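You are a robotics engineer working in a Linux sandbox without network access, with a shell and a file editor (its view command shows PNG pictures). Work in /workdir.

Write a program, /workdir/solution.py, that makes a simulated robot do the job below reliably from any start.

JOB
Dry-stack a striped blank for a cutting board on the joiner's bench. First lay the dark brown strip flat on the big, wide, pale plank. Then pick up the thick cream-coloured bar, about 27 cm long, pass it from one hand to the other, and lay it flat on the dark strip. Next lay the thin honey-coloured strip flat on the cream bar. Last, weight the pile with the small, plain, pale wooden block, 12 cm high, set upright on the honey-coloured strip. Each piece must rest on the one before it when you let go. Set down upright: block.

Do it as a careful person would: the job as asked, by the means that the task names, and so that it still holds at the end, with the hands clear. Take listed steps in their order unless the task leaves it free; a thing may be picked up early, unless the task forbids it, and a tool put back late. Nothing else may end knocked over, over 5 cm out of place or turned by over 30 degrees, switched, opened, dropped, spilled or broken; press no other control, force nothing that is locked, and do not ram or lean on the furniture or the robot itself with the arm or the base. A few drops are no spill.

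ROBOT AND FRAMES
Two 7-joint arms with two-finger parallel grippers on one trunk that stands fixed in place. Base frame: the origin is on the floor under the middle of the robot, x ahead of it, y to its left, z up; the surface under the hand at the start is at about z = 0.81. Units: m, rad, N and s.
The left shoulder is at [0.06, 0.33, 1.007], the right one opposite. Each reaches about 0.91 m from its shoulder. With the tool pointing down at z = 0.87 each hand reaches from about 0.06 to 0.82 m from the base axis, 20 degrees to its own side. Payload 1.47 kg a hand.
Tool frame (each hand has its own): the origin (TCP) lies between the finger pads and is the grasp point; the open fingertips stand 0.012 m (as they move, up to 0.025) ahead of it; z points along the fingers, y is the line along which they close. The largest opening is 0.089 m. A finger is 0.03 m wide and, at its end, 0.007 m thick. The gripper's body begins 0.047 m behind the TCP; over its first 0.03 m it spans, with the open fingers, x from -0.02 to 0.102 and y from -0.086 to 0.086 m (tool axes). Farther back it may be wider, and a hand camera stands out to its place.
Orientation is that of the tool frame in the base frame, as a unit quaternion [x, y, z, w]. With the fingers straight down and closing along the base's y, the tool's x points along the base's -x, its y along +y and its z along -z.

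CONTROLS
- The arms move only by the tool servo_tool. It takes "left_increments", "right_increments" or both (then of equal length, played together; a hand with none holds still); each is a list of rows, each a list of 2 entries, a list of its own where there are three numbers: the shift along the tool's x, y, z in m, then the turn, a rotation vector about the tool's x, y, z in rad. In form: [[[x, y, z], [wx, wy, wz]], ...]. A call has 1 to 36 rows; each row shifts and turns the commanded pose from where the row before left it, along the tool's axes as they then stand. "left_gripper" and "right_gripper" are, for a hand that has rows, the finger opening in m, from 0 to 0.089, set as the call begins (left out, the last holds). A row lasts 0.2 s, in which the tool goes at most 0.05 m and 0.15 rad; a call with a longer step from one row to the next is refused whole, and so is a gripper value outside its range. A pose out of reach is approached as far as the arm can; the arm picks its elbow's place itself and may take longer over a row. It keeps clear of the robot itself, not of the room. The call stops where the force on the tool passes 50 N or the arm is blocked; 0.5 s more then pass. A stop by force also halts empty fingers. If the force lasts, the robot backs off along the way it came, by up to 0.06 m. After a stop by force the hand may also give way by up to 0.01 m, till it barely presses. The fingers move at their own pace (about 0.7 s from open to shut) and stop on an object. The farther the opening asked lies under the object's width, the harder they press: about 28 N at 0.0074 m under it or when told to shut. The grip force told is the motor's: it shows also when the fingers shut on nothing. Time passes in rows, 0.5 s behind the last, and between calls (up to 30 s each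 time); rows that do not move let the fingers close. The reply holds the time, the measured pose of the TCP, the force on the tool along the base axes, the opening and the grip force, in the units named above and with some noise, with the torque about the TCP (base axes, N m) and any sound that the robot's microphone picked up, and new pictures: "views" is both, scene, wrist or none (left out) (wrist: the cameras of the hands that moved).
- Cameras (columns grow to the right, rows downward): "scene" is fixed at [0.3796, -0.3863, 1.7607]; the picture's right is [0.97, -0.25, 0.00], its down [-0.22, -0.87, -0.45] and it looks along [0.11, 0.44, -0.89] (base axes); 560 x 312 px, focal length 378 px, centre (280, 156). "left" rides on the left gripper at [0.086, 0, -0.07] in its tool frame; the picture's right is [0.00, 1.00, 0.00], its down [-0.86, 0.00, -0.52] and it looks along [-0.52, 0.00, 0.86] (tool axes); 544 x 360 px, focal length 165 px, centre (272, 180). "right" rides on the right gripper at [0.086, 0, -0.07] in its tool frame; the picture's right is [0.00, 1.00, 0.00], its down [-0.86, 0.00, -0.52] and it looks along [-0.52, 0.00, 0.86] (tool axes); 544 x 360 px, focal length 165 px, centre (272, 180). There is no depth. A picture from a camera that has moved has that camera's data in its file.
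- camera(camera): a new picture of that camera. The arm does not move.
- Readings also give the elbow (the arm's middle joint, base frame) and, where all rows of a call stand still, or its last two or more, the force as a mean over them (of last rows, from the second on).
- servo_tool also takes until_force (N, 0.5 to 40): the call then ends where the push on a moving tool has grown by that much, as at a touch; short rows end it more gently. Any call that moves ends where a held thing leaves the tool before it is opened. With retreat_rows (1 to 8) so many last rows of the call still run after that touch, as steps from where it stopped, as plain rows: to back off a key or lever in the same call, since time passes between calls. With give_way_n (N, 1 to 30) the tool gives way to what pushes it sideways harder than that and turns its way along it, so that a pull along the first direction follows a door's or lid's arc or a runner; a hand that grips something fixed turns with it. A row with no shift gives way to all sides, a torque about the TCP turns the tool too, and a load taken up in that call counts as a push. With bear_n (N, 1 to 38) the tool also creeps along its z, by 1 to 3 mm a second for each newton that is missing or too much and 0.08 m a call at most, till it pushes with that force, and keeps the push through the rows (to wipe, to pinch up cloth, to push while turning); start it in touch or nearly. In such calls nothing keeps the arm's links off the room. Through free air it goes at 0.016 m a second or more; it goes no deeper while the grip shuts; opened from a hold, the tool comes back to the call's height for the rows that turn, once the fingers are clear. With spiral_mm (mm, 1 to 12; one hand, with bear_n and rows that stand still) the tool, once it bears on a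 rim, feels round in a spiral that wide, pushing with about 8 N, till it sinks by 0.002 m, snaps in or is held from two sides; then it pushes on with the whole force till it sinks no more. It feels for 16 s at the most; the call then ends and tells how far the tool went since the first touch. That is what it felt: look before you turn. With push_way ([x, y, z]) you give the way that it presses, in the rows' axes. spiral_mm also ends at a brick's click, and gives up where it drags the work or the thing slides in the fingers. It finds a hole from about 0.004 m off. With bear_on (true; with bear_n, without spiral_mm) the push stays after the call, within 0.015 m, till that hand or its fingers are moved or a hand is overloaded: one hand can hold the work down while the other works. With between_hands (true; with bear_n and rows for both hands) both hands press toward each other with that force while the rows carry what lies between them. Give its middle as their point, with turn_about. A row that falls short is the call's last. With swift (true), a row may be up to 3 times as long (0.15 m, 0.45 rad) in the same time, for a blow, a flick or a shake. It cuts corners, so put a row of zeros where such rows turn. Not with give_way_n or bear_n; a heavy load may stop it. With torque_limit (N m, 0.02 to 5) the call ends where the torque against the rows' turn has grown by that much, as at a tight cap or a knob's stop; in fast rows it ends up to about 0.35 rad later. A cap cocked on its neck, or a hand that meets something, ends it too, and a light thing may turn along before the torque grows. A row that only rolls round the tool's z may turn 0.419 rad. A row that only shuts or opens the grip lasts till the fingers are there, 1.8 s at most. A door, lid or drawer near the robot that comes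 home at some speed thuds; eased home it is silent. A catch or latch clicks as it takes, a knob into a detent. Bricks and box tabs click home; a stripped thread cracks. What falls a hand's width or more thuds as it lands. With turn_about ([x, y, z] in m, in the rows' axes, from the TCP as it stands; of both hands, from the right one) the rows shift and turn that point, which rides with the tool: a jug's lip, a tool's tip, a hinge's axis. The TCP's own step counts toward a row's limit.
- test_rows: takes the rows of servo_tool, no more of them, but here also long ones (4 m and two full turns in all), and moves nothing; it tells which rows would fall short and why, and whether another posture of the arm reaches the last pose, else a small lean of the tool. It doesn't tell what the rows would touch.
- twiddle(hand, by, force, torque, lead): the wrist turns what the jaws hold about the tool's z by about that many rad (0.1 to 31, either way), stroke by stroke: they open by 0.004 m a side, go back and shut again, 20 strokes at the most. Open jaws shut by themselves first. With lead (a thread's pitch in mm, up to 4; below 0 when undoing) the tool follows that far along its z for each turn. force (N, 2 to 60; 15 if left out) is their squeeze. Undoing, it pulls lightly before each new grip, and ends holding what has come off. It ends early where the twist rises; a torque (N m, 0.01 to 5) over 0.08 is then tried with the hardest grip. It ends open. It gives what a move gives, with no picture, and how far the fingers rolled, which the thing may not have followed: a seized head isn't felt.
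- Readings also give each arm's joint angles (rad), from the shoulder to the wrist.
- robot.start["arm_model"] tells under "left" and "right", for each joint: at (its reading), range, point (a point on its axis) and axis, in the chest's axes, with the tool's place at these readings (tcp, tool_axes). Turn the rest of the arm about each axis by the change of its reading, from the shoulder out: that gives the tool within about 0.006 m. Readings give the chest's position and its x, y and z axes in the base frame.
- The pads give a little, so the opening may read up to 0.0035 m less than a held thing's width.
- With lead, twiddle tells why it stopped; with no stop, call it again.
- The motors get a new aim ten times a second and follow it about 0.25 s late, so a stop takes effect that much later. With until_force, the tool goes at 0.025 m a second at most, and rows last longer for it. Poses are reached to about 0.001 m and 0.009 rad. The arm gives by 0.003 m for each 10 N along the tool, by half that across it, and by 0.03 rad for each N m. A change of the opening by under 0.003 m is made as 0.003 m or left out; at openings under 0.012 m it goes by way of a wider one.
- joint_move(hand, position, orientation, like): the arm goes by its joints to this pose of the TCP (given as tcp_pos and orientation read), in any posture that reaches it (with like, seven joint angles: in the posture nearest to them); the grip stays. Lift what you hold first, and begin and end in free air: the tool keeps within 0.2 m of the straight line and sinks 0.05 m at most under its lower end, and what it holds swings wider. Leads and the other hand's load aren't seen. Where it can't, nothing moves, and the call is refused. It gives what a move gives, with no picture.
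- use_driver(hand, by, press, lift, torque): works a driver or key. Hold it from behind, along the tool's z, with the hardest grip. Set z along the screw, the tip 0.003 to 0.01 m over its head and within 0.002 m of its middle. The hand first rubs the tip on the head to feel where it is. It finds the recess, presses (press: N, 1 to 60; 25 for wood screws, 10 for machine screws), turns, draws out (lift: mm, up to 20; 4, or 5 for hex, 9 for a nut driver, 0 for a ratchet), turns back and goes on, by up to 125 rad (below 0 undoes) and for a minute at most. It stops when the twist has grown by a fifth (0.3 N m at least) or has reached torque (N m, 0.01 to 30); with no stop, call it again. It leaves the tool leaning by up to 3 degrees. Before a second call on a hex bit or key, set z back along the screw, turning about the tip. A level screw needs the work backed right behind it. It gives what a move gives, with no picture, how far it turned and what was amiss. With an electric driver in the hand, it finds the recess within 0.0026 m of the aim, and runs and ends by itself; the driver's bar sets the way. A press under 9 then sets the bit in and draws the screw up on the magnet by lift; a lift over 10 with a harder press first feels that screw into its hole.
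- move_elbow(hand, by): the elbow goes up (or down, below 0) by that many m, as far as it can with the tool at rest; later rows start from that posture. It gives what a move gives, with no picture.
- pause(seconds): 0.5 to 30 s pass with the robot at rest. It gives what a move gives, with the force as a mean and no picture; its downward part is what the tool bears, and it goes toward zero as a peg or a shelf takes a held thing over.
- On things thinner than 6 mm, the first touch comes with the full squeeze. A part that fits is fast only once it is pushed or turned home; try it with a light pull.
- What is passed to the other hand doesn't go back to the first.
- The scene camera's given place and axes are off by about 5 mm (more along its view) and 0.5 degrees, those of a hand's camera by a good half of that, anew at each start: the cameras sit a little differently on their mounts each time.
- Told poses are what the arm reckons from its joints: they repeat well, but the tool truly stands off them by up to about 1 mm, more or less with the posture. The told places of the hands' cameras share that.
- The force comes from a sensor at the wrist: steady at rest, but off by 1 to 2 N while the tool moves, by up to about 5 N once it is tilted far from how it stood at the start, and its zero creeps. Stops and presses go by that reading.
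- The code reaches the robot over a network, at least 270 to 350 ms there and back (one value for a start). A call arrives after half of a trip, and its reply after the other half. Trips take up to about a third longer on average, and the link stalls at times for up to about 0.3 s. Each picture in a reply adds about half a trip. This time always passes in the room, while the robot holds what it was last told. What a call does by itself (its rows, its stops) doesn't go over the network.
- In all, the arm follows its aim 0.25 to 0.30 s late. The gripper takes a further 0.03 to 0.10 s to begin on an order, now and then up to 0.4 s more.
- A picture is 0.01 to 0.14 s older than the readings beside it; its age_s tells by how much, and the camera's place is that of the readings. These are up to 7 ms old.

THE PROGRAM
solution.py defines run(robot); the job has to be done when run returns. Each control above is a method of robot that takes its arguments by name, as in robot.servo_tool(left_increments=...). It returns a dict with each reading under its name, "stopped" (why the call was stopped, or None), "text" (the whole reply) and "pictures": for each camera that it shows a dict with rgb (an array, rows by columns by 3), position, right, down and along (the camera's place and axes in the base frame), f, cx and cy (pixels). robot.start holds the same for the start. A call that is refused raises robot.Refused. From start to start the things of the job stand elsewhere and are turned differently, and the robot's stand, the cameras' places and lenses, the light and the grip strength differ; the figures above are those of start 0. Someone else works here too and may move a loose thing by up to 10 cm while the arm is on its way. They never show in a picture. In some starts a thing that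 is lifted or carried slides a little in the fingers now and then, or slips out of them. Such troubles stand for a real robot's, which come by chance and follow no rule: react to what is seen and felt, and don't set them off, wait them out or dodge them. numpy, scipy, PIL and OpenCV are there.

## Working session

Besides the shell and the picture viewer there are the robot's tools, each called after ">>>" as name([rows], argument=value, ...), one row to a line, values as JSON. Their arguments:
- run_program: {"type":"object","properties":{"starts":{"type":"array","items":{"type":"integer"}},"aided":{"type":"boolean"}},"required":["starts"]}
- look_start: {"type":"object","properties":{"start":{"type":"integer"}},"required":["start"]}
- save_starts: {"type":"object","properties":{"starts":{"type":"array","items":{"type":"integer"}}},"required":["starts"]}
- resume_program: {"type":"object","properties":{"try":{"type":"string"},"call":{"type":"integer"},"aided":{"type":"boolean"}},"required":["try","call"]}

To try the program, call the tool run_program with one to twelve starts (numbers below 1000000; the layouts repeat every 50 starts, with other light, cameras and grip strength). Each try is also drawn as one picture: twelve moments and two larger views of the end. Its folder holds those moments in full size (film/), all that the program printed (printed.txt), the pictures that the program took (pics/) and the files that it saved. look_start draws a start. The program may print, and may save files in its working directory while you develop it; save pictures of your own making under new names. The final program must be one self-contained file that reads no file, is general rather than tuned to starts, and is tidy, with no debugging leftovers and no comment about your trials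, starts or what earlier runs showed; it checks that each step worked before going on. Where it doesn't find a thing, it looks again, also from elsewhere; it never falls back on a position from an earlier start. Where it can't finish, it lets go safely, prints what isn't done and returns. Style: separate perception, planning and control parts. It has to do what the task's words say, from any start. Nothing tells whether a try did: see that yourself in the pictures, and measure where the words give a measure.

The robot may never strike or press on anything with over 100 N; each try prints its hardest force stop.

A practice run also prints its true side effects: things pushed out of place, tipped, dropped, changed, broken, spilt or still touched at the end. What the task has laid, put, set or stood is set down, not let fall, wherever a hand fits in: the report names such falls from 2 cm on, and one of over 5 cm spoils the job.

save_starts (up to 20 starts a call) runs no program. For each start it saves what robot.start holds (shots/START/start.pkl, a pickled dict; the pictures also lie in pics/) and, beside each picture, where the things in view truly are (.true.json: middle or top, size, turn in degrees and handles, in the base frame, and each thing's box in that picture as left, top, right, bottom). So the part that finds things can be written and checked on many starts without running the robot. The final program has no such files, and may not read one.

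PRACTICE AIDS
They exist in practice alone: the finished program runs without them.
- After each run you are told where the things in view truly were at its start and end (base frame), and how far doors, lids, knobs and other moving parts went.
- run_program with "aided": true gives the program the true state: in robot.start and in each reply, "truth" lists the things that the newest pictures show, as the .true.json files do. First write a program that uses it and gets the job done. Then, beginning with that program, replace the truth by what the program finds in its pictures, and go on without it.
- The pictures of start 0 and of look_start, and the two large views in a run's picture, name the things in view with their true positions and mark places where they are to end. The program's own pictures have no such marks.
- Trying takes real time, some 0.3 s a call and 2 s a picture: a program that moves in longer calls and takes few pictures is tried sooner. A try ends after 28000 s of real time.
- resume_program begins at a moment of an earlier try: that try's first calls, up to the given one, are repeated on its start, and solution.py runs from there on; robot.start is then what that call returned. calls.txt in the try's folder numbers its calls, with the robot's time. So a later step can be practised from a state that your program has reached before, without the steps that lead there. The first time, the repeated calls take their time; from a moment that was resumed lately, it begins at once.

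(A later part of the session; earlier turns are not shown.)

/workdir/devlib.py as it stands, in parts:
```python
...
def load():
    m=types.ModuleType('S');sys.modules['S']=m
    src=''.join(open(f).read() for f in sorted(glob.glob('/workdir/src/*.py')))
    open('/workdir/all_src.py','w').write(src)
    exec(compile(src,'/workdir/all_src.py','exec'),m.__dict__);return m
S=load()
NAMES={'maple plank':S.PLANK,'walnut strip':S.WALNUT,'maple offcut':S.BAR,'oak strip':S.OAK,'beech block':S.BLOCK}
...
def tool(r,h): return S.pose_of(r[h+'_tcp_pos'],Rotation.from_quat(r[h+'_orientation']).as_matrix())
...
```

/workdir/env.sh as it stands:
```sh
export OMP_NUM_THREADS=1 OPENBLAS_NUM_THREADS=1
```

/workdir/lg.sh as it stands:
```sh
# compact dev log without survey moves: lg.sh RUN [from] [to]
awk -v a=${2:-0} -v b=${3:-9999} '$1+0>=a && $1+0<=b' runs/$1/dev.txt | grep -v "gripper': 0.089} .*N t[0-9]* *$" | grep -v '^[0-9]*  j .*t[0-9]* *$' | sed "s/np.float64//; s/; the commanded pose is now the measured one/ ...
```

```bash
cd /workdir; sh lg.sh 013_start5 | grep -v "12v moved [0-2]\.[0-9]" | cut -c1-165 | head -150
```

```text
28 find_pieces err(1.1 -0.2 0.0 | -0.3) e0.67 t0.86 s1.00 =0.67; err(0.1 -0.3 0.0 | -0.2) tilt 0.0/0 e0.59 t0.86 s1.00 =0.59; err(-0.1 -0.5 0.0 | -0.2) tilt 0.0/0 e0
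28 bench_front 0.336 [0.1s]
28 plan_pick dark strip right 1.1 w50+34 off+0 lean12 camT [2.7s]
28 plan_pick dark strip left 1.1 None [2.4s]
29 . r 13 [ 0.507 -0.058 0.956] F [-0.3 0.3 -0.2] op 0.0889 0N t87 
30 relocate dark strip 1v moved 1.0 err(-0.6 -0.9 0.0 | -0.4) e0.60 t0.83 s1.00 =0.60 [0.4s]
31 . r 1 {g: 0.084} [ 0.507 -0.058 0.955] F [0. 0. 0.] op 0.0839 0N t89 
32 TRUTH dark strip [0.48, -0.057, 0.817] 0.0 -> [0.479, -0.063, 0.817] 0.0 0
32 . r 8 [ 0.491 -0.058 0.892] F [ 0.3 0.1 -0.2] op 0.0839 0N t92 
33 TRUTH dark strip [0.479, -0.063, 0.817] 0.0 -> [0.474, -0.087, 0.817] 2.0 0
33 nudged dark strip moved 1.8 err(5.2 29.4 0.0 | -3.1) e0.06 t0.42 s1.00 =0.04 [0.0s]
34 . r 8 [ 0.507 -0.058 0.956] F [-0.3 0. -0.1] op 0.0839 0N t95 
34 ## Setback: the dark strip is no longer under the hand.
66 relocate dark strip 12v moved 25.0 err(-0.8 -0.6 0.0 | 0.3) e0.55 t0.87 s1.00 =0.55 [1.3s]
66 plan_pick dark strip right 4.1 w50+8 off+50 lean12 camU [1.6s]
66 plan_pick dark strip left 4.1 None [1.2s]
67 . r 18 [ 0.549 -0.084 0.954] F [-0.2 0.3 -0.4] op 0.0889 0N t170 
68 relocate dark strip 1v moved 1.0 err(-0.0 -0.0 0.0 | 0.3) e0.50 t0.66 s1.00 =0.48 [0.4s]
69 . r 1 {g: 0.058} [ 0.549 -0.084 0.955] F [ 0. 0.2 -0.2] op 0.0580 0N t173 
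70 . r 8 [ 0.535 -0.085 0.892] F [-0.3 0.1 -0.3] op 0.0580 0N t175 
71 nudged dark strip moved 0.4 err(-0.4 -0.0 0.0 | 0.3) e0.49 t0.62 s1.00 =0.45 [0.0s]
72 . r 3 [ 0.534 -0.085 0.886] F [-0.1 0. -0.4] op 0.0580 0N t178 
73 . r 15 {'until_force': 5.0} [ 0.526 -0.084 0.845] F [ 0.5 0.3 -0.6] op 0.0580 0N t181 stopped in row 15 (right hand): TOUCH; the commanded pose now lies on the ro
74 . r 12 [ 0.549 -0.085 0.955] F [ 0. 0.6 -0.4] op 0.0580 0N t185 
74 ## Setback: the right hand touched something on its way to the dark strip.
106 plan_pick dark strip right 4.5 w50+8 off+65 lean0 cam- [2.6s]
106 plan_pick dark strip left 4.5 None [1.6s]
107 . r 13 [ 0.538 -0.084 0.956] F [-0.4 0.3 -0.1] op 0.0889 0N t265 
108 relocate dark strip 1v moved 0.6 err(-0.8 -0.5 0.0 | 0.1) e0.57 t0.87 s0.73 =0.57 [0.4s]
109 . r 1 {g: 0.058} [ 0.537 -0.084 0.956] F [-0.3 -0.1 -0.4] op 0.0580 0N t268 
110 . r 8 [ 0.538 -0.085 0.89 ] F [-0.3 0. -0.2] op 0.0580 0N t270 
111 nudged dark strip moved 0.5 err(-0.8 -1.0 0.0 | 0.2) e0.56 t0.83 s0.68 =0.56 [0.0s]
112 . r 3 [ 0.538 -0.085 0.885] F [ 0. 0.5 -0.1] op 0.0580 0N t272 
113 . r 15 {'until_force': 5.0} [ 0.538 -0.086 0.845] F [-0.3 -0.3 0. ] op 0.0580 0N t276 stopped in row 13 (right hand): TOUCH; the commanded pose now lies on the r
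114 . r 12 [ 0.537 -0.084 0.956] F [-0.1 0. -0.5] op 0.0580 0N t279 
114 ## Setback: the right hand touched something on its way to the dark strip.
146 plan_pick dark strip right 4.7 w50+8 off+50 lean24 camT [1.6s]
146 plan_pick dark strip left 4.7 None [1.3s]
147 . r 19 [ 0.475 -0.087 0.948] F [ 0. 0.5 -0.2] op 0.0889 0N t356 
148 relocate dark strip 1v moved 1.0 err(-0.4 0.1 0.0 | 0.1) e0.59 t0.78 s1.00 =0.59 [0.4s]
149 . r 1 {g: 0.058} [ 0.474 -0.088 0.948] F [ 0.1 0.4 -0.3] op 0.0580 0N t359 
150 . r 8 [ 0.502 -0.086 0.89 ] F [-0.2 0.2 -0.5] op 0.0580 0N t361 
151 nudged dark strip moved 1.0 err(0.5 -0.1 0.0 | 0.1) e0.53 t0.67 s0.68 =0.52 [0.0s]
152 . r 3 [ 0.504 -0.086 0.884] F [-0.1 0.2 -0.3] op 0.0580 0N t364 
153 . r 15 {'until_force': 5.0} [ 0.521 -0.086 0.845] F [-0.3 0.2 0.2] op 0.0580 0N t367 stopped in row 14 (right hand): TOUCH; the commanded pose now lies on the ro
154 . r 12 [ 0.475 -0.087 0.948] F [-0.2 0.4 -0.6] op 0.0580 0N t370 
154 ## Setback: the right hand touched something on its way to the dark strip.
186 plan_pick dark strip right 5.0 w50+8 off+85 lean0 cam- [1.6s]
186 plan_pick dark strip left 5.0 None [1.2s]
186 plan_drag 0.6 [0.026 0.015 0. ] [0.4s]
186 plan_drag 0.4 [0.026 0.015 0. ] [0.3s]
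187 . r 13 {g: 0.02} [ 0.481 -0.091 0.892] F [ 0.5 0.4 -0.2] op 0.0194 0N t448 
188 relocate dark strip 1v moved 0.7 err(-1.2 -1.2 0.0 | 0.3) e0.56 t0.68 s0.66 =0.55 [0.3s]
189 . r 27 {'until_force': 5.0} [ 0.481 -0.092 0.852] F [0.3 0.4 0.1] op 0.0194 0N t455 stopped in row 24 (right hand): TOUCH; the commanded pose now lies on the row
190 . r 3 {'bear_n': 10.0, 'push_way': [0.2582170981213778, -0.0023570241919845247, 0.9660840412069404]} [ 0.481 -0.091 0.852] F [-4.3 -3.4 13.3] op 0.0205 2N t456 
191 TRUTH dark strip [0.474, -0.087, 0.817] 2.0 -> [0.498, -0.072, 0.817] 3.0 0
191 . r 8 {'bear_n': 10.0, 'push_way': [0.2582170981213778, -0.0023570241919845247, 0.9660840412069404]} [ 0.506 -0.076 0.852] F [-4.3 -2.3 10.6] op 0.0205 1N t459 
192 . r 9 [ 0.506 -0.076 0.886] F [ 0.1 0.4 -0.3] op 0.0194 0N t461 
222 plan_pick dark strip right 1.3 w50+21 off+0 lean12 camU [4.5s]
222 plan_pick dark strip left 1.3 None [3.6s]
223 . r 18 [ 0.523 -0.071 0.955] F [-0.5 0.1 -0.7] op 0.0889 0N t546 
224 relocate dark strip 1v moved 3.7 err(-3.5 -0.2 0.0 | -0.6) e0.46 t0.68 s1.00 =0.45 [0.5s]
225 . r 1 {g: 0.07100000000000001} [ 0.523 -0.071 0.956] F [-0.5 0.1 0. ] op 0.0709 0N t548 
226 . r 8 [ 0.506 -0.071 0.891] F [-0.1 0.1 -0.5] op 0.0709 0N t551 
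227 nudged dark strip moved 0.2 err(-3.5 -0.0 0.0 | -0.6) e0.52 t0.59 s0.84 =0.47 [0.0s]
228 . r 3 [ 0.506 -0.072 0.887] F [-0.4 0.6 -1.1] op 0.0709 0N t553 
229 . r 15 {'until_force': 5.0} [ 0.496 -0.073 0.838] F [-0.3 0.2 -0.4] op 0.0709 0N t557 
230 . r 1 {g: 0.035} [ 0.496 -0.073 0.838] F [-0.4 0.2 -0.4] op 0.0500 27N t559 
231 . r 7 [ 0.496 -0.072 0.864] F [-0.4 0.1 -2.1] op 0.0500 26N t561 
232 check_grip right err(-4.1 -0.3 0.2 | -0.5) tilt 0.2/0 e0.58 t0.36 s0.61 =0.38 [0.0s]
232 plan_put 0.5 [0.3s]
233 . r 21 [0.519 0.238 0.887] F [-0.3 0.1 -1.7] op 0.0500 27N t567 
235 check_grip right err(1.1 3.5 -0.4 | -0.4) tilt 0.6/0 e0.48 t0.73 s0.64 =0.48 [0.0s]
235 relocate plank 2v moved 2.8 err(-0.9 1.6 0.0 | -0.5) e0.64 t0.92 s0.59 =0.64 [1.9s]
235 nudged plank moved 2.3 err(-1.0 0.6 0.0 | -0.5) e0.64 t0.92 s0.59 =0.64 [0.1s]
236 . r 10 [0.436 0.245 0.876] F [-0.2 0.4 -1.4] op 0.0500 27N t573 
237 check_grip right err(0.4 3.4 -0.5 | -0.3) tilt 0.1/0 e0.70 t0.68 s0.61 =0.69 [0.0s]
238 . r 3 [0.436 0.245 0.877] F [-0.3 0.3 -1.5] op 0.0500 27N t576 
239 . r 28 {'until_force': 5.0} [0.436 0.243 0.858] F [-0.9 -0.3 1.2] op 0.0500 27N t581 stopped in row 22 (right hand): TOUCH; the commanded pose now lies on the ro
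240 . r 1 {g: 0.07100000000000001} [0.436 0.243 0.858] F [-0.7 0.1 -0.5] op 0.0713 0N t582 
241 . r 13 [0.433 0.217 0.976] F [-0.5 0.2 -0.1] op 0.0716 0N t586 
246 relocate plank 3v moved 1.9 err(0.1 1.1 0.0 | -0.2) e0.67 t0.91 s0.79 =0.67 [2.2s]
246 relocate dark strip 3v moved 3.4 err(0.1 0.6 0.0 | -0.3) e0.53 t0.87 s0.86 =0.53 [0.7s]
246 ## The dark strip is laid.
246 plan_pick cream bar right 2.2 w60+29 off-35 lean24 camU [2.4s]
246 plan_pick cream bar left 2.2 None [1.4s]
247 . r 10 [ 0.398 -0.157 0.947] F [-0.2 0. 0. ] op 0.0889 0N t606 
248 relocate cream bar 1v moved 0.6 err(-0.8 -0.8 0.0 | -0.2) e0.63 t0.78 s1.00 =0.63 [0.4s]
250 . r 8 [ 0.423 -0.157 0.888] F [-0.1 0.3 -0.1] op 0.0889 0N t611 
251 nudged cream bar moved 0.3 err(-0.6 -0.8 0.0 | -0.1) e0.63 t0.75 s1.00 =0.63 [0.0s]
252 . r 3 [ 0.426 -0.158 0.884] F [ 0. 0.1 -0.2] op 0.0889 0N t613 
253 . r 15 {'until_force': 5.0} [ 0.446 -0.158 0.836] F [-0.3 0.7 -0.2] op 0.0889 0N t617 
254 . r 1 {g: 0.045} [ 0.446 -0.158 0.837] F [-0.2 0.6 0.3] op 0.0601 27N t618 
255 . r 7 [ 0.445 -0.158 0.862] F [-0.3 0.2 -2.7] op 0.0601 27N t620 
256 check_grip right err(-0.1 -0.7 0.4 | -0.0) tilt 0.4/0 e0.47 t0.60 s0.80 =0.42 [0.0s]
256 plan_put 0.7 [0.8s]
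257 . r 29 [0.477 0.024 0.949] F [ 0.1 0. -2.8] op 0.0601 26N t629 
258 . r 29 [0.513 0.199 0.901] F [-1. -0.1 -2.8] op 0.0601 26N t635 
260 check_grip right err(0.6 -0.7 0.4 | -0.2) tilt 0.6/0 e0.50 t0.60 s0.78 =0.45 [0.0s]
260 plan_pick cream bar left 1.3 w60+29 off+35 lean24 camU [1.1s]
261 . l 28 [0.524 0.317 1.012] F [ 0.9 -0.2 0.4] op 0.0889 0N t644 
263 check_grip right err(0.6 -0.8 0.6 | -0.2) tilt 0.7/0 e0.62 t0.70 s0.80 =0.62 [0.0s]
265 . l 8 [0.52 0.292 0.952] F [ 0.9 -0.1 0.1] op 0.0889 0N t649 
267 check_grip right err(0.6 -0.8 0.7 | -0.2) tilt 0.7/0 e0.62 t0.64 s0.80 =0.58 [0.1s]
268 . l 3 [0.521 0.289 0.948] F [ 0.8 -0.3 0.5] op 0.0889 0N t652 
269 . l 15 {'until_force': 5.0} [0.519 0.269 0.902] F [0.7 0. 0.2] op 0.0889 0N t656 
270 . l 1 {g: 0.045} [0.519 0.269 0.902] F [-0.5 0.8 0.4] op 0.0601 27N t657 
272 . r 13 [0.509 0.151 1.011] F [-0.7 -0.1 -0.1] op 0.0886 0N t662 
274 plan_put 0.3 [0.3s]
275 . l 3 [0.519 0.269 0.901] F [ 0.6 -0.4 0.2] op 0.0601 27N t673 
276 FAULT cream bar [0.516 0.234 0.886]
276 ## Setback: injected slip.
308 relocate cream bar 12v moved 3.6 err(1.5 0.3 0.0 | -0.0) e0.55 t0.80 s1.00 =0.55 [1.3s]
308 plan_pick cream bar left 0.9 w60+29 off+0 lean0 cam- [3.3s]
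309 . l 13 [0.52 0.235 0.973] F [ 0.6 -0.3 0.3] op 0.0886 0N t754 
310 relocate cream bar 1v moved 101.9 err(-130.3 6.1 0.0 | 0.6) e0.67 t0.93 s0.59 =0.67 [0.3s]
310 ## Setback: the cream bar is not where it was.
342 plan_pick cream bar left 1.1 w60+29 off+0 lean12 camT [4.5s]
343 . l 28 [0.516 0.21 0.974] F [ 0.8 -0.5 -0.4] op 0.0886 0N t834 
344 relocate cream bar 1v moved 118.7 err(-126.7 67.5 0.0 | 0.6) e0.59 t0.90 s0.68 =0.59 [0.5s]
344 ## Setback: the cream bar is not where it was.
376 plan_pick cream bar left 1.1 w60+29 off+0 lean34 camT [3.4s]
376 plan_drag 0.4 [-0. -0.1 0. ] [0.3s]
376 plan_drag 0.6 [-0. -0.1 0. ] [0.4s]
377 . l 14 {g: 0.02} [0.525 0.239 0.921] F [ 0.9 -0.6 -0.2] op 0.0205 0N t915 
378 relocate cream bar 1v moved 0.6 err(1.9 0.8 0.0 | -0.1) e0.51 t0.88 s0.91 =0.51 [0.4s]
379 . l 27 {'until_force': 5.0} [0.526 0.239 0.881] F [ 0.8 -0.5 0.5] op 0.0205 0N t922 stopped in row 23 (left hand): TOUCH; the commanded pose now lies on the row'
380 . l 3 {'bear_n': 10.0, 'push_way': [0.2643490914324206, 0.0006456216657038938, 0.9644268458683211]} [0.526 0.239 0.881] F [-4. 1.1 11.7] op 0.0209 1N t923 
381 TRUTH cream bar [0.517, 0.235, 0.841] 85.0 -> [0.519, 0.138, 0.841] 81.0 0
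381 . l 19 {'bear_n': 10.0, 'push_way': [0.2643490914324206, 0.0006456216657038938, 0.9644268458683211]} [0.528 0.14 0.881] F [1.3 0.9 8.7] op 0.0202 0N t928 
382 . l 9 [0.526 0.139 0.914] F [ 0.7 -0.6 -0.1] op 0.0202 0N t931 
412 relocate cream bar 12v moved 8.9 err(1.2 -0.9 0.0 | 0.4) e0.54 t0.91 s1.00 =0.54 [2.4s]
412 plan_pick cream bar left 1.0 w60+29 off+0 lean0 cam- [6.5s]
413 . l 16 [0.52 0.137 0.974] F [ 0.8 -0.3 0.1] op 0.0889 0N t1014 
414 relocate cream bar 1v moved 1.5 err(1.6 0.5 0.0 | 0.2) e0.51 t0.93 s1.00 =0.51 [0.5s]
416 . l 8 [0.52 0.138 0.908] F [ 0.9 -0.8 0.2] op 0.0889 0N t1018 
417 nudged cream bar moved 0.2 err(1.4 0.5 0.0 | 0.2) e0.46 t0.88 s0.82 =0.46 [0.0s]
418 . l 3 [0.521 0.138 0.904] F [ 0.8 -0.8 0.4] op 0.0889 0N t1021 
419 . l 15 {'until_force': 5.0} [0.521 0.139 0.853] F [ 0.8 -0.7 0.5] op 0.0889 0N t1025 
420 . l 1 {g: 0.045} [0.521 0.139 0.853] F [ 0.5 -1.2 0.4] op 0.0601 27N t1026 
421 . l 7 [0.521 0.139 0.879] F [ 1. -0.8 -2.2] op 0.0601 27N t1028 
422 check_grip left err(1.1 1.1 -0.7 | 0.4) tilt 0.2/0 e0.56 t0.75 s0.35 =0.48 [0.0s]
422 plan_put 0.3 [0.4s]
423 . l 6 [0.516 0.236 0.897] F [ 0.6 -0.8 -2.4] op 0.0601 27N t1032 
425 check_grip left err(0.2 1.5 0.2 | 0.2) tilt 0.5/0 e0.70 t0.78 s0.32 =0.57 [0.1s]
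425 relocate plank 2v moved 1.0 err(-0.1 -0.1 0.0 | -0.3) e0.81 t0.92 s0.12 =0.50 [2.1s]
425 nudged plank moved 1.0 err(-0.1 -0.1 0.0 | -0.3) e0.81 t0.92 s0.12 =0.50 [0.0s]
425 relocate dark strip 2v moved 6.9 err(0.1 -6.1 0.0 | -0.6) e0.76 t0.60 s0.43 =0.64 [0.7s]
425 nudged dark strip moved 0.5 err(0.5 0.7 0.0 | -0.5) e0.67 t0.59 s0.46 =0.58 [0.0s]
426 . l 9 [0.436 0.241 0.884] F [ 1.2 -0.7 -2.4] op 0.0601 27N t1039 
```

```bash
cd /workdir && grep -h "plan_pick.*+8 " runs/*/dev.txt | head; sh lg.sh 013_start11 150 430 | grep -v "12v moved [0-2]\.[0-9]" | cut -c1-165 | sed -n '/honey strip is laid/,$p'
```

```text
226 plan_pick honey strip left 3.8 w50+8 off-20 lean12 camU [29.0s]
226 plan_pick honey strip right 3.8 w50+8 off-20 lean12 camT [18.4s]
266 plan_pick honey strip left 4.0 w50+8 off-20 lean12 camU [16.9s]
266 plan_pick honey strip right 4.0 w50+8 off-20 lean12 camT [8.7s]
28 plan_pick dark strip left 2.2 w50+8 off-35 lean12 camU [7.3s]
28 plan_pick dark strip right 2.1 w50+8 off-35 lean12 camU [2.2s]
178 plan_pick honey strip left 2.7 w50+8 off-35 lean24 camU [2.3s]
332 plan_pick block left 2.9 w70+8 off+0 lean12 camU [7.5s]
332 plan_pick block right 1.9 w70+8 off+0 lean34 camT [2.7s]
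62 plan_pick dark strip right 1.8 w50+8 off-20 lean0 cam- [2.6s]
202 ## The honey strip is laid.
202 plan_pick block right 1.5 w70+19 off+0 lean42 camT [1.0s]
202 plan_pick block left 1.5 None [0.4s]
203 . r 20 [0.63 0.003 0.991] F [ 0.5 0.1 -0.8] op 0.0889 0N t494 
204 relocate block 1v moved 1.3 err(-0.1 -1.0 0.0 | 1.0) e0.57 t0.78 s1.00 =0.57 [0.4s]
206 . r 8 [ 0.672 -0.003 0.942] F [ 0.3 0.3 -0.5] op 0.0889 0N t499 
207 nudged block moved 0.2 err(-0.1 -1.1 0.0 | 0.8) e0.45 t0.57 s1.00 =0.39 [0.0s]
208 . r 3 [ 0.675 -0.003 0.938] F [ 0.4 0.5 -0.5] op 0.0889 0N t501 
209 . r 15 {'until_force': 5.0} [ 0.707 -0.007 0.901] F [ 0.2 0.4 -0.2] op 0.0889 0N t505 
210 . r 1 {g: 0.05500000000000001} [ 0.707 -0.007 0.902] F [0. 0.6 0. ] op 0.0703 28N t506 
211 . r 7 [ 0.707 -0.007 0.928] F [ 0.2 0.4 -2.9] op 0.0703 28N t508 
212 check_grip right err(-0.4 -1.0 -1.7 | 0.9) tilt 0.4/0 e0.62 t0.38 s0.53 =0.42 [0.1s]
212 plan_put 0.4 [0.4s]
213 . r 15 [0.483 0.18 1.004] F [ 0.4 0.4 -2.9] op 0.0703 28N t514 
214 . r 6 [0.484 0.179 1.016] F [ 0.3 0.4 -2.7] op 0.0703 28N t516 
215 FAULT block [0.5 0.18 0.986]
215 ## Setback: injected slip.
247 find_fallen block err(0.3 -0.1 0.0 | -7.5) tilt 90.0/90 e0.49 t0.97 s1.00 =0.49 [67.0s]
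247 plan_pick block left 2.0 w70+19 off+0 lean52 camT [4.4s]
247 plan_pick block right 2.0 None [1.7s]
248 . l 18 [0.587 0.176 0.91 ] F [-0.5 0.4 -0.2] op 0.0889 0N t614 
249 relocate block 1v moved 1.1 err(0.4 0.2 0.0 | -8.4) tilt 90.0/90 e0.61 t0.97 s1.00 =0.61 [0.2s]
251 . l 8 [0.581 0.125 0.869] F [-0.4 0.3 -0.1] op 0.0889 0N t619 
252 nudged block moved 0.2 err(0.4 0.1 0.0 | -8.3) tilt 90.0/90 e0.57 t0.96 s1.00 =0.57 [0.0s]
253 . l 3 [0.581 0.121 0.867] F [-0.7 0.3 -0.1] op 0.0889 0N t621 
254 . l 15 {'until_force': 5.0} [0.575 0.082 0.836] F [-0.5 0.1 -0.1] op 0.0889 0N t625 
255 . l 1 {g: 0.05500000000000001} [0.576 0.082 0.837] F [-1.9 1.2 3. ] op 0.0731 28N t626 
257 . l 13 [0.587 0.176 0.91 ] F [-0.6 0.1 -0.1] op 0.0889 0N t631 
257 ## Setback: the left hand missed the block.
289 plan_pick block left 2.0 w70+19 off+0 lean24 camU [4.9s]
289 plan_pick block right 2.0 None [1.7s]
290 . l 20 [0.569 0.014 0.945] F [-0.5 0.2 -0.4] op 0.0889 0N t709 
291 relocate block 1v moved 0.9 err(0.3 -0.0 0.0 | -74.4) tilt 90.0/90 e0.50 t0.89 s1.00 =0.50 [0.2s]
293 . l 8 [0.57 0.04 0.886] F [-0.5 0. 0. ] op 0.0889 0N t714 
294 nudged block moved 0.4 err(0.1 -0.2 0.0 | -74.7) tilt 90.0/90 e0.43 t0.78 s1.00 =0.43 [0.0s]
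295 . l 3 [0.571 0.042 0.881] F [-0.6 0.1 -0.1] op 0.0889 0N t716 
296 . l 15 {'until_force': 5.0} [0.574 0.062 0.836] F [-0.7 0.1 0. ] op 0.0889 0N t720 
297 . l 1 {g: 0.05500000000000001} [0.573 0.061 0.836] F [-0.4 -0.3 -0.2] op 0.0700 29N t721 
298 . l 7 [0.573 0.061 0.862] F [-0.7 0.1 -2.7] op 0.0700 28N t724 
299 check_grip left err(0.3 0.4 0.3 | 66.8) tilt 89.8/90 e0.53 t0.43 s0.59 =0.39 [0.1s]
299 plan_put 1.0 [0.2s]
300 . l 19 [0.54 0.109 0.923] F [-0.4 -0.2 -0.2] op 0.0549 0N t727 stopped in row 9 (left hand): the held thing left the tool 
300 ## Setback: the left hand was stopped: stopped in row 9 (left hand): the held thing left the tool.
332 relocate block 12v moved 38.0 err(-0.7 0.4 1.7 | -89.5) tilt 90.0/90 e0.44 t0.97 s1.00 =0.44 [1.5s]
332 find_fallen block err(-0.2 0.2 0.0 | -89.4) tilt 90.0/90 e0.48 t0.97 s1.00 =0.48 [58.4s]
332 plan_pick block left 2.9 w70+8 off+0 lean12 camU [7.5s]
332 plan_pick block right 1.9 w70+8 off+0 lean34 camT [2.7s]
333 . r 16 [0.557 0.012 0.938] F [ 0.3 0.9 -0.6] op 0.0886 0N t822 
334 relocate block 1v moved 1.6 err(0.5 -0.6 1.7 | -89.8) tilt 90.0/90 e0.63 t0.95 s1.00 =0.63 [0.3s]
335 . r 1 {g: 0.07800000000000001} [0.557 0.011 0.938] F [ 0.2 0.9 -0.4] op 0.0777 0N t825 
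336 . r 8 [0.561 0.046 0.884] F [ 0.4 0.7 -0.3] op 0.0777 0N t827 
337 nudged block moved 0.2 err(0.5 -0.5 1.7 | -89.9) tilt 90.0/90 e0.53 t0.85 s1.00 =0.53 [0.0s]
338 . r 3 [0.561 0.05 0.88 ] F [ 0.3 0.6 -0.1] op 0.0777 0N t829 
339 . r 15 {'until_force': 5.0} [0.562 0.078 0.839] F [ 0.3 0.4 -0.4] op 0.0777 0N t833 
340 . r 1 {g: 0.05500000000000001} [0.562 0.078 0.839] F [ 0.7 1.1 -0.4] op 0.0700 28N t834 
341 . r 7 [0.563 0.078 0.864] F [ 0.4 0.4 -2.8] op 0.0700 28N t837 
342 check_grip right err(1.2 -1.6 1.9 | -66.0) tilt 88.6/90 e0.60 t0.83 s0.39 =0.54 [0.1s]
342 plan_put 0.4 [0.2s]
343 . r 26 [0.48 0.176 0.97 ] F [ 0.4 0.3 -2.8] op 0.0700 28N t844 
345 check_grip right err(-0.8 0.2 1.5 | 0.3) tilt 0.5/1 e0.60 t0.50 s0.00 =0.24 [0.2s]
345 relocate plank 2v moved 1.1 err(0.0 0.3 0.0 | -0.0) e0.70 t0.94 s0.62 =0.70 [1.9s]
345 nudged plank moved 0.8 err(0.0 -0.2 0.0 | -0.0) e0.69 t0.94 s0.62 =0.69 [0.0s]
345 relocate honey strip 2v moved 0.9 err(-0.8 0.4 0.0 | -0.3) e0.67 t0.50 s0.30 =0.43 [0.7s]
345 nudged honey strip moved 0.9 err(-0.8 0.4 0.0 | -0.2) e0.67 t0.50 s0.30 =0.43 [0.0s]
346 TRUTH cream bar [0.407, 0.181, 0.855] 89.0 -> [0.397, 0.181, 0.855] 88.0 0
346 . r 9 [0.4 0.179 0.958] F [ 1.1 0.9 -0.3] op 0.0700 28N t850 
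347 check_grip right err(-20.8 4.0 49.2 | 0.7) tilt 8.7/21 e0.23 t0.50 s0.47 =0.18 [0.1s]
348 TRUTH dark strip [0.406, 0.18, 0.837] -91.0 -> [0.391, 0.18, 0.837] -92.0 0
348 TRUTH cream bar [0.397, 0.181, 0.855] 88.0 -> [0.379, 0.181, 0.855] 88.0 0
348 . r 9 [0.394 0.177 0.975] F [ 2.4 0.7 -2.8] op 0.0700 28N t854 
349 . r 27 {'until_force': 5.0} [0.392 0.177 0.962] F [ 1. -0.1 -0.2] op 0.0700 28N t858 stopped in row 17 (right hand): TOUCH; the commanded pose now lies on the ro
350 TRUTH block [0.423, 0.175, 0.893] 179.0 -> [0.438, 0.175, 0.89] 178.0 1
350 . r 1 {g: 0.07800000000000001} [0.392 0.177 0.962] F [ 0.5 0.5 -0.4] op 0.0777 0N t859 
351 . r 13 [0.306 0.18 1.046] F [ 0.3 0.5 -0.3] op 0.0777 0N t863 
356 relocate plank 3v moved 1.0 err(0.5 -0.8 0.0 | 0.1) e0.65 t0.74 s0.68 =0.65 [2.0s]
356 relocate block 3v moved 92.3 err(-158.2 7.3 50.0 | -89.2) e0.16 t0.86 s1.00 =0.16 [0.5s]
356 ## Setback: the block does not rest as it should.
388 relocate block 12v moved 17.0 err(-15.3 5.6 50.0 | 0.5) e0.19 t0.81 s1.00 =0.19 [2.0s]
388 relocate honey strip 12v moved 25.0 err(1.0 0.3 0.0 | -0.1) e0.54 t0.73 s1.00 =0.54 [2.3s]
388 relocate cream bar 12v moved 88.6 err(-53.6 -67.2 0.0 | 1.9) e0.26 t0.65 s0.81 =0.24 [2.4s]
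388 find_fallen block err(-110.7 531.3 -60.0 | -86.5) tilt 90.0/0 e0.30 t0.86 s1.00 =0.30 [59.2s]
388 find_fallen cream bar err(-53.1 -27.8 40.8 | 0.7) tilt 5.1/0 e0.28 t0.62 s0.89 =0.26 [20.7s]
388 relocate dark strip 12v moved 3.1 err(12.7 1.4 0.0 | 0.2) e0.28 t0.03 s0.69 =0.09 [1.7s]
388 find_fallen dark strip err(380.9 34.0 55.1 | 2.5) tilt 1.8/0 e0.24 t0.27 s1.00 =0.14 [19.6s]
388 ## Setback: the dark strip was not found.
420 relocate block 12v moved 18.2 err(-110.0 513.1 -60.0 | -87.3) tilt 90.0/0 e0.28 t0.86 s1.00 =0.28 [1.0s]
420 find_fallen block err(-0.8 -0.4 0.5 | 0.7) tilt 1.0/0 e0.49 t0.94 s1.00 =0.49 [72.0s]
420 find_fallen cream bar err(-53.7 -27.8 39.5 | 0.3) tilt 5.3/0 e0.30 t0.61 s0.88 =0.28 [17.3s]
420 relocate dark strip 12v moved 3.1 err(12.7 1.5 0.0 | 0.3) e0.33 t0.00 s0.61 =0.10 [1.8s]
420 find_fallen dark strip err(380.8 33.1 55.2 | 2.5) tilt 2.1/0 e0.24 t0.27 s1.00 =0.13 [20.5s]
420 ## Setback: the dark strip was not found.
424 ## Not done: dark strip, cream bar, honey strip, block
424 cpu 541
```

```bash
cd /workdir && . ./env.sh && cat > t_slides.py <<'E'
"""True slides of held pieces, from the aided logs."""
from devlib import *
for run in sys.argv[1:]:
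    L=pickle.load(open(f'runs/{run}/log.pkl','rb'));prev={};out=[]
    for i,(n,k,r) in enumerate(L):
        if n!='camera': st=r
        for h in S.HANDS:
            if st[h+'_grasp_force']<10: prev.pop(h,None);continue
            if n!='camera': continue
            T=tool(st,h)
            for t in r.get('truth') or []:
                if t['name'] in NAMES and NAMES[t['name']] is not S.PLANK and np.linalg.norm(t['centre']-T[:3,3])<.11 and abs(st[h+'_opening']-min(NAMES[t['name']].size[:2],key=lambda w:abs(w-st[h+'_opening'])))<.004 and (h not in prev or prev[h][0]==t['name']):
                    loc=(t['centre']-T[:3,3])@T[:3,:3]
                    if h in prev and np.linalg.norm(loc-prev[h][1])>.0028: out.append('%d %s %s tilt %s'%(i,t['name'][:5],np.round((loc-prev[h][1])*1e3),t.get('tilt')))
                    if h in prev or t['centre'][2]-t['size'][2]/2>.822 and abs(loc[1])<.003: prev[h]=(t['name'],loc)
    print(run,out)
E
python3 t_slides.py $(ls runs | grep -E "^01[1-3]|^00[89]" | grep -v 008_start14)
```

```text
008_start22 ['75 walnu [-0. -0.  6.] tilt 4', '99 maple [2. 1. 4.] tilt 3']
008_start3 []
008_start9 []
009_start14 ['164 oak s [ 1.  2. -2.] tilt 2']
009_start3 []
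009_start9 ['80 walnu [ 1. -1. 10.] tilt 9', '107 maple [-0. -2.  4.] tilt 3']
011_start10 []
011_start14 []
011_start25 ['65 maple [ 1. -0.  4.] tilt 2', '106 oak s [-2. -1.  5.] tilt 6']
011_start26 []
011_start30 []
011_start38 []
012_start0 ['65 maple [ 1. -0.  3.] tilt 3', '106 oak s [-2.  1.  4.] tilt 3', '109 oak s [-3. -0.  3.] tilt 3']
012_start2 ['40 walnu [-0. -0.  7.] tilt 0']
012_start26 ['151 maple [0. 0. 3.] tilt 2']
012_start38 []
013_start1 []
013_start11 ['40 walnu [-1. -0.  8.] tilt 0', '347 beech [35. -1. 61.] tilt 21']
013_start4 []
013_start5 []
013_start7 ['195 oak s [1. 0. 5.] tilt 2']
013_start8 ['65 maple [ 2. -0.  2.] tilt 2']
```

```bash
cd /workdir && sh lg.sh 013_start8 | grep -v "12v moved [0-2]\.[0-9]" | cut -c1-165 | sed -n '/honey strip is laid/,$p'; echo; sh lg.sh 013_start4 | grep -v "12v moved [0-2]\.[0-9]" | cut -c1-165 | sed -n '/honey strip is laid/,$p'
```

```text
162 ## The honey strip is laid.
162 plan_pick block left 4.1 w70+19 off+0 lean42 camT [3.3s]
162 plan_pick block right 2.1 w70+19 off+0 lean54 camT [1.7s]
163 . r 21 [0.651 0.062 0.97 ] F [0.8 0.5 0.9] op 0.0884 0N t398 
164 relocate block 1v moved 1.3 err(-1.3 1.3 0.0 | 0.7) e0.51 t0.93 s1.00 =0.51 [0.4s]
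166 . r 8 [0.702 0.051 0.931] F [0.4 1. 1. ] op 0.0884 0N t402 
167 nudged block moved 0.8 err(-0.6 1.0 0.0 | 0.0) e0.57 t0.94 s1.00 =0.57 [0.0s]
168 . r 3 [0.706 0.05 0.928] F [0.5 0.6 0.8] op 0.0884 0N t404 
169 . r 15 {'until_force': 5.0} [0.746 0.041 0.898] F [0.2 0.5 0.9] op 0.0884 0N t408 
170 . r 1 {g: 0.05500000000000001} [0.746 0.041 0.898] F [0.2 0.4 1. ] op 0.0700 28N t410 
171 . r 7 [0.746 0.041 0.925] F [ 0.4 0.9 -1.9] op 0.0700 28N t412 
172 check_grip right err(-2.1 1.9 0.5 | 0.2) tilt 2.6/0 e0.65 t0.69 s0.53 =0.64 [0.1s]
172 plan_put 0.8 [0.3s]
173 . r 6 [0.668 0.076 0.942] F [ 0.3 0.3 -1. ] op 0.0700 28N t415 
174 . r 6 [0.668 0.076 0.956] F [ 0.7 1.2 -0.7] op 0.0700 28N t417 
175 FAULT block [0.679 0.077 0.93 ]
175 ## Setback: injected slip.
207 find_fallen block err(-1.2 0.6 0.0 | 7.5) tilt 90.0/90 e0.48 t0.94 s1.00 =0.48 [74.3s]
207 plan_pick block left 2.4 w70+19 off+0 lean24 camU [3.6s]
207 plan_pick block right 2.4 None [2.8s]
208 . l 18 [0.589 0.111 0.944] F [0.1 0.1 0.8] op 0.0888 0N t515 
209 relocate block 1v moved 1.5 err(-1.9 2.0 0.0 | 7.4) tilt 90.0/90 e0.41 t0.72 s1.00 =0.41 [0.5s]
211 TRUTH block [0.636, 0.093, 0.83] -28.0 -> [0.573, 0.141, 0.83] -59.0 90
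211 . l 8 [0.613 0.103 0.886] F [-0.2 0. 0.7] op 0.0888 0N t520 
212 nudged block moved 2.5 err(60.2 -48.3 0.0 | 38.4) tilt 90.0/90 e0.04 t0.66 s1.00 =0.04 [0.0s]
213 . l 8 [0.588 0.112 0.944] F [0. 0.1 0.6] op 0.0888 0N t522 
213 ## Setback: the block is no longer under the hand.
245 relocate block 12v moved 64.3 err(-0.8 0.6 0.0 | 39.0) tilt 90.0/90 e0.51 t0.95 s1.00 =0.51 [1.4s]
245 plan_pick block left 2.5 w70+19 off+0 lean12 camU [4.4s]
245 plan_pick block right 2.5 None [1.9s]
246 . l 16 [0.528 0.156 0.949] F [-0.2 0. 0.5] op 0.0888 0N t600 
247 relocate block 1v moved 1.1 err(-1.1 1.6 0.0 | 39.0) tilt 90.0/90 e0.45 t0.81 s1.00 =0.45 [0.3s]
249 . l 8 [0.543 0.153 0.888] F [ 0.1 -0.1 0.6] op 0.0888 0N t604 
250 nudged block moved 0.5 err(-1.2 2.1 0.0 | 39.0) tilt 90.0/90 e0.42 t0.72 s1.00 =0.42 [0.0s]
251 . l 3 [0.543 0.153 0.883] F [ 0.4 -0.3 0.4] op 0.0888 0N t606 
252 . l 15 {'until_force': 5.0} [0.554 0.15 0.834] F [ 0.3 -0.4 0.4] op 0.0888 0N t610 
253 . l 1 {g: 0.05500000000000001} [0.553 0.151 0.834] F [ 0.9 -0.6 0.5] op 0.0700 28N t612 
254 . l 7 [0.552 0.15 0.86 ] F [ 0. -0.2 -2.1] op 0.0700 28N t614 
255 check_grip left err(-0.3 1.7 -0.4 | 8.9) tilt 89.6/90 e0.43 t0.26 s0.57 =0.24 [0.1s]
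255 plan_put 1.5 [0.2s]
256 . l 34 [0.446 0.185 0.991] F [ 0.4 1.2 -2.5] op 0.0700 28N t622 
258 check_grip left err(-2.3 0.0 -0.6 | 0.5) tilt 0.3/0 e0.47 t0.93 s0.67 =0.47 [0.1s]
258 relocate plank 2v moved 32.6 err(-32.9 -0.6 0.0 | 1.7) e0.58 t0.90 s0.25 =0.44 [1.1s]
258 plan_put 1.5 [0.2s]
259 . l 4 [0.415 0.185 0.992] F [ 0.5 1.6 -2.1] op 0.0700 28N t626 
261 check_grip left err(-2.6 -0.5 0.4 | 0.3) tilt 0.5/0 e0.62 t0.92 s0.67 =0.62 [0.2s]
261 relocate plank 2v moved 8.0 err(-40.9 -1.4 0.0 | 1.6) e0.48 t0.50 s0.14 =0.25 [1.4s]
261 nudged plank moved 7.2 err(-40.1 -0.8 0.0 | 1.4) e0.48 t0.50 s0.14 =0.24 [0.0s]
262 . l 9 [0.335 0.184 0.98 ] F [ 0.6 1.3 -2.3] op 0.0700 28N t632 
263 check_grip left err(-1.5 -0.5 0.1 | 0.6) tilt 1.4/1 e0.59 t0.88 s0.60 =0.59 [0.1s]
264 . l 4 [0.335 0.184 0.982] F [ 0.7 1.4 -2.2] op 0.0700 28N t634 
265 . l 27 {'until_force': 5.0} [0.335 0.184 0.964] F [0.3 1.2 0.5] op 0.0700 28N t639 stopped in row 20 (left hand): TOUCH; the commanded pose now lies on the row's
266 TRUTH block [0.335, 0.18, 0.94] 90.0 -> [0.329, 0.18, 0.939] 89.0 5
267 TRUTH block [0.329, 0.18, 0.939] 89.0 -> [0.213, 0.52, 0.036] 39.0 90
267 . l 13 [0.335 0.3 0.993] F [0.3 1.1 0.1] op 0.0884 0N t644 
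272 relocate plank 3v moved 39.3 err(-0.9 0.6 0.0 | 0.3) e0.59 t0.93 s0.68 =0.59 [1.4s]
272 relocate block 3v moved 25.5 err(149.2 -359.8 905.0 | -47.4) tilt 0.0/90 e0.24 t0.90 s1.00 =0.24 [0.4s]
272 ## The block is laid.
272 cpu 209

195 ## The honey strip is laid.
195 plan_pick block left 1.4 w40+21 off+11 lean42 camT [1.1s]
195 plan_pick block right 1.4 None [0.3s]
196 . l 15 [0.578 0.186 0.998] F [-1. -0.9 1.9] op 0.0888 0N t484 
197 relocate block 1v moved 0.5 err(0.2 0.2 0.0 | -0.7) e0.42 t0.95 s1.00 =0.42 [0.3s]
198 . l 1 {g: 0.061} [0.578 0.185 0.998] F [-0.6 -0.9 1.4] op 0.0608 0N t487 
199 . l 8 [0.605 0.15 0.95 ] F [-0.7 -0.7 2.2] op 0.0608 0N t489 
200 nudged block moved 0.2 err(0.3 0.4 0.0 | -0.7) e0.58 t0.94 s1.00 =0.58 [0.0s]
201 . l 3 [0.606 0.148 0.946] F [-0.3 -0.7 1.7] op 0.0608 0N t491 
202 . l 15 {'until_force': 5.0} [0.625 0.121 0.909] F [-0.3 -0.7 1.7] op 0.0608 0N t495 
203 . l 1 {g: 0.025} [0.625 0.121 0.908] F [-0.5 -0.8 2.2] op 0.0400 28N t497 
204 . l 7 [0.625 0.121 0.935] F [-0.7 -0.8 -0.3] op 0.0400 28N t499 
205 check_grip left err(2.0 -1.7 -1.5 | -0.8) tilt 1.6/0 e0.70 t0.60 s0.47 =0.60 [0.1s]
205 plan_put 0.4 [0.4s]
206 . l 5 [0.574 0.145 0.964] F [-0.1 -0.3 -0.8] op 0.0400 28N t502 
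207 . l 6 [0.557 0.151 0.968] F [-0.4 -1. -1.1] op 0.0400 28N t505 stopped in row 6 (left hand): the arm was blocked (hand on something outside) 
207 ## Setback: the left hand was stopped: stopped in row 6 (left hand): the arm was blocked (hand on something outside).
208 . l 20 {'until_force': 5.0} [0.557 0.151 0.919] F [-0.2 0.1 -1.1] op 0.0400 28N t510 stopped in row 20 (left hand): TOUCH; the commanded pose now lies on the row
209 TRUTH block [0.55, 0.148, 0.88] -157.0 -> [0.553, 0.157, 0.878] -157.0 17
209 . l 1 {g: 0.061} [0.557 0.151 0.92 ] F [ 0.1 -0.2 0.8] op 0.0605 0N t511 
210 TRUTH block [0.553, 0.157, 0.878] -157.0 -> [0.596, 0.192, 0.83] -173.0 90
210 . l 13 [0.553 0.206 1.026] F [-0.5 -0.8 0.8] op 0.0605 0N t515 
242 relocate block 12v moved 41.8 err(-30.8 -1.8 40.0 | -85.4) tilt 0.0/90 e0.13 t0.74 s1.00 =0.13 [1.3s]
242 find_fallen block err(-0.2 0.0 0.0 | 15.1) tilt 90.0/90 e0.52 t0.96 s1.00 =0.52 [64.7s]
242 plan_pick block left 3.8 w70+19 off+0 lean12 camU [12.2s]
242 plan_pick block right 3.8 None [16.6s]
243 . l 16 [0.568 0.182 0.892] F [-0.1 -0.2 0.5] op 0.0883 0N t612 
244 relocate block 1v moved 0.4 err(0.1 0.3 0.0 | 15.3) tilt 90.0/90 e0.49 t0.79 s1.00 =0.49 [0.4s]
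246 . l 3 [0.567 0.181 0.888] F [ 0.3 -0.1 0.7] op 0.0883 0N t616 
247 nudged block moved 0.3 err(0.4 0.4 0.0 | 15.3) tilt 90.0/90 e0.51 t0.80 s1.00 =0.51 [0.0s]
248 . l 3 [0.568 0.181 0.883] F [-0.4 -0.7 0.2] op 0.0883 0N t618 
249 . l 15 {'until_force': 5.0} [0.578 0.185 0.833] F [-0.3 -0.2 0.5] op 0.0883 0N t622 
250 . l 1 {g: 0.05500000000000001} [0.578 0.185 0.833] F [-0.7 -0.2 1. ] op 0.0704 28N t624 
251 . l 7 [0.578 0.185 0.859] F [-0.1 -0.4 -1.7] op 0.0704 28N t626 
252 check_grip left err(0.5 0.3 -0.6 | 1.1) tilt 89.8/90 e0.53 t0.45 s0.26 =0.30 [0.1s]
252 plan_put 2.7 [2.1s]
253 . l 21 [0.495 0.248 0.974] F [-0.2 -0.4 -0.6] op 0.0704 28N t634 
254 . l 21 [0.492 0.175 0.99 ] F [-0.3 -0.3 0.2] op 0.0704 28N t639 
256 check_grip left err(1.1 -0.8 -0.6 | 0.1) tilt 0.1/180 e0.49 t0.92 s0.70 =0.49 [0.2s]
256 relocate plank 2v moved 0.5 err(0.7 0.4 0.0 | -0.1) e0.61 t0.50 s0.36 =0.42 [1.8s]
256 nudged plank moved 0.5 err(0.7 0.4 0.0 | -0.1) e0.61 t0.50 s0.36 =0.42 [0.0s]
257 . l 9 [0.412 0.178 0.978] F [ 0. -0.3 0.1] op 0.0701 28N t645 
258 check_grip left err(0.6 -0.4 1.3 | 0.7) tilt 1.0/180 e0.52 t0.89 s0.67 =0.52 [0.1s]
259 . l 3 [0.413 0.176 0.977] F [-0.1 -0.8 0. ] op 0.0701 27N t647 
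260 . l 28 {'until_force': 5.0} [0.413 0.177 0.96 ] F [-0.6 -0.4 2.2] op 0.0701 28N t652 stopped in row 20 (left hand): TOUCH; the commanded pose now lies on the row
262 . l 8 [0.414 0.236 0.973] F [-0.2 -0.6 1.5] op 0.0883 0N t656 
267 relocate plank 3v moved 0.8 err(-0.1 0.5 0.0 | -0.0) e0.65 t0.81 s0.66 =0.65 [1.5s]
267 relocate block 3v moved 0.8 err(0.4 -0.4 0.0 | 0.1) tilt 0.0/180 e0.53 t0.92 s1.00 =0.53 [0.4s]
267 ## The block is laid.
267 cpu 229
```

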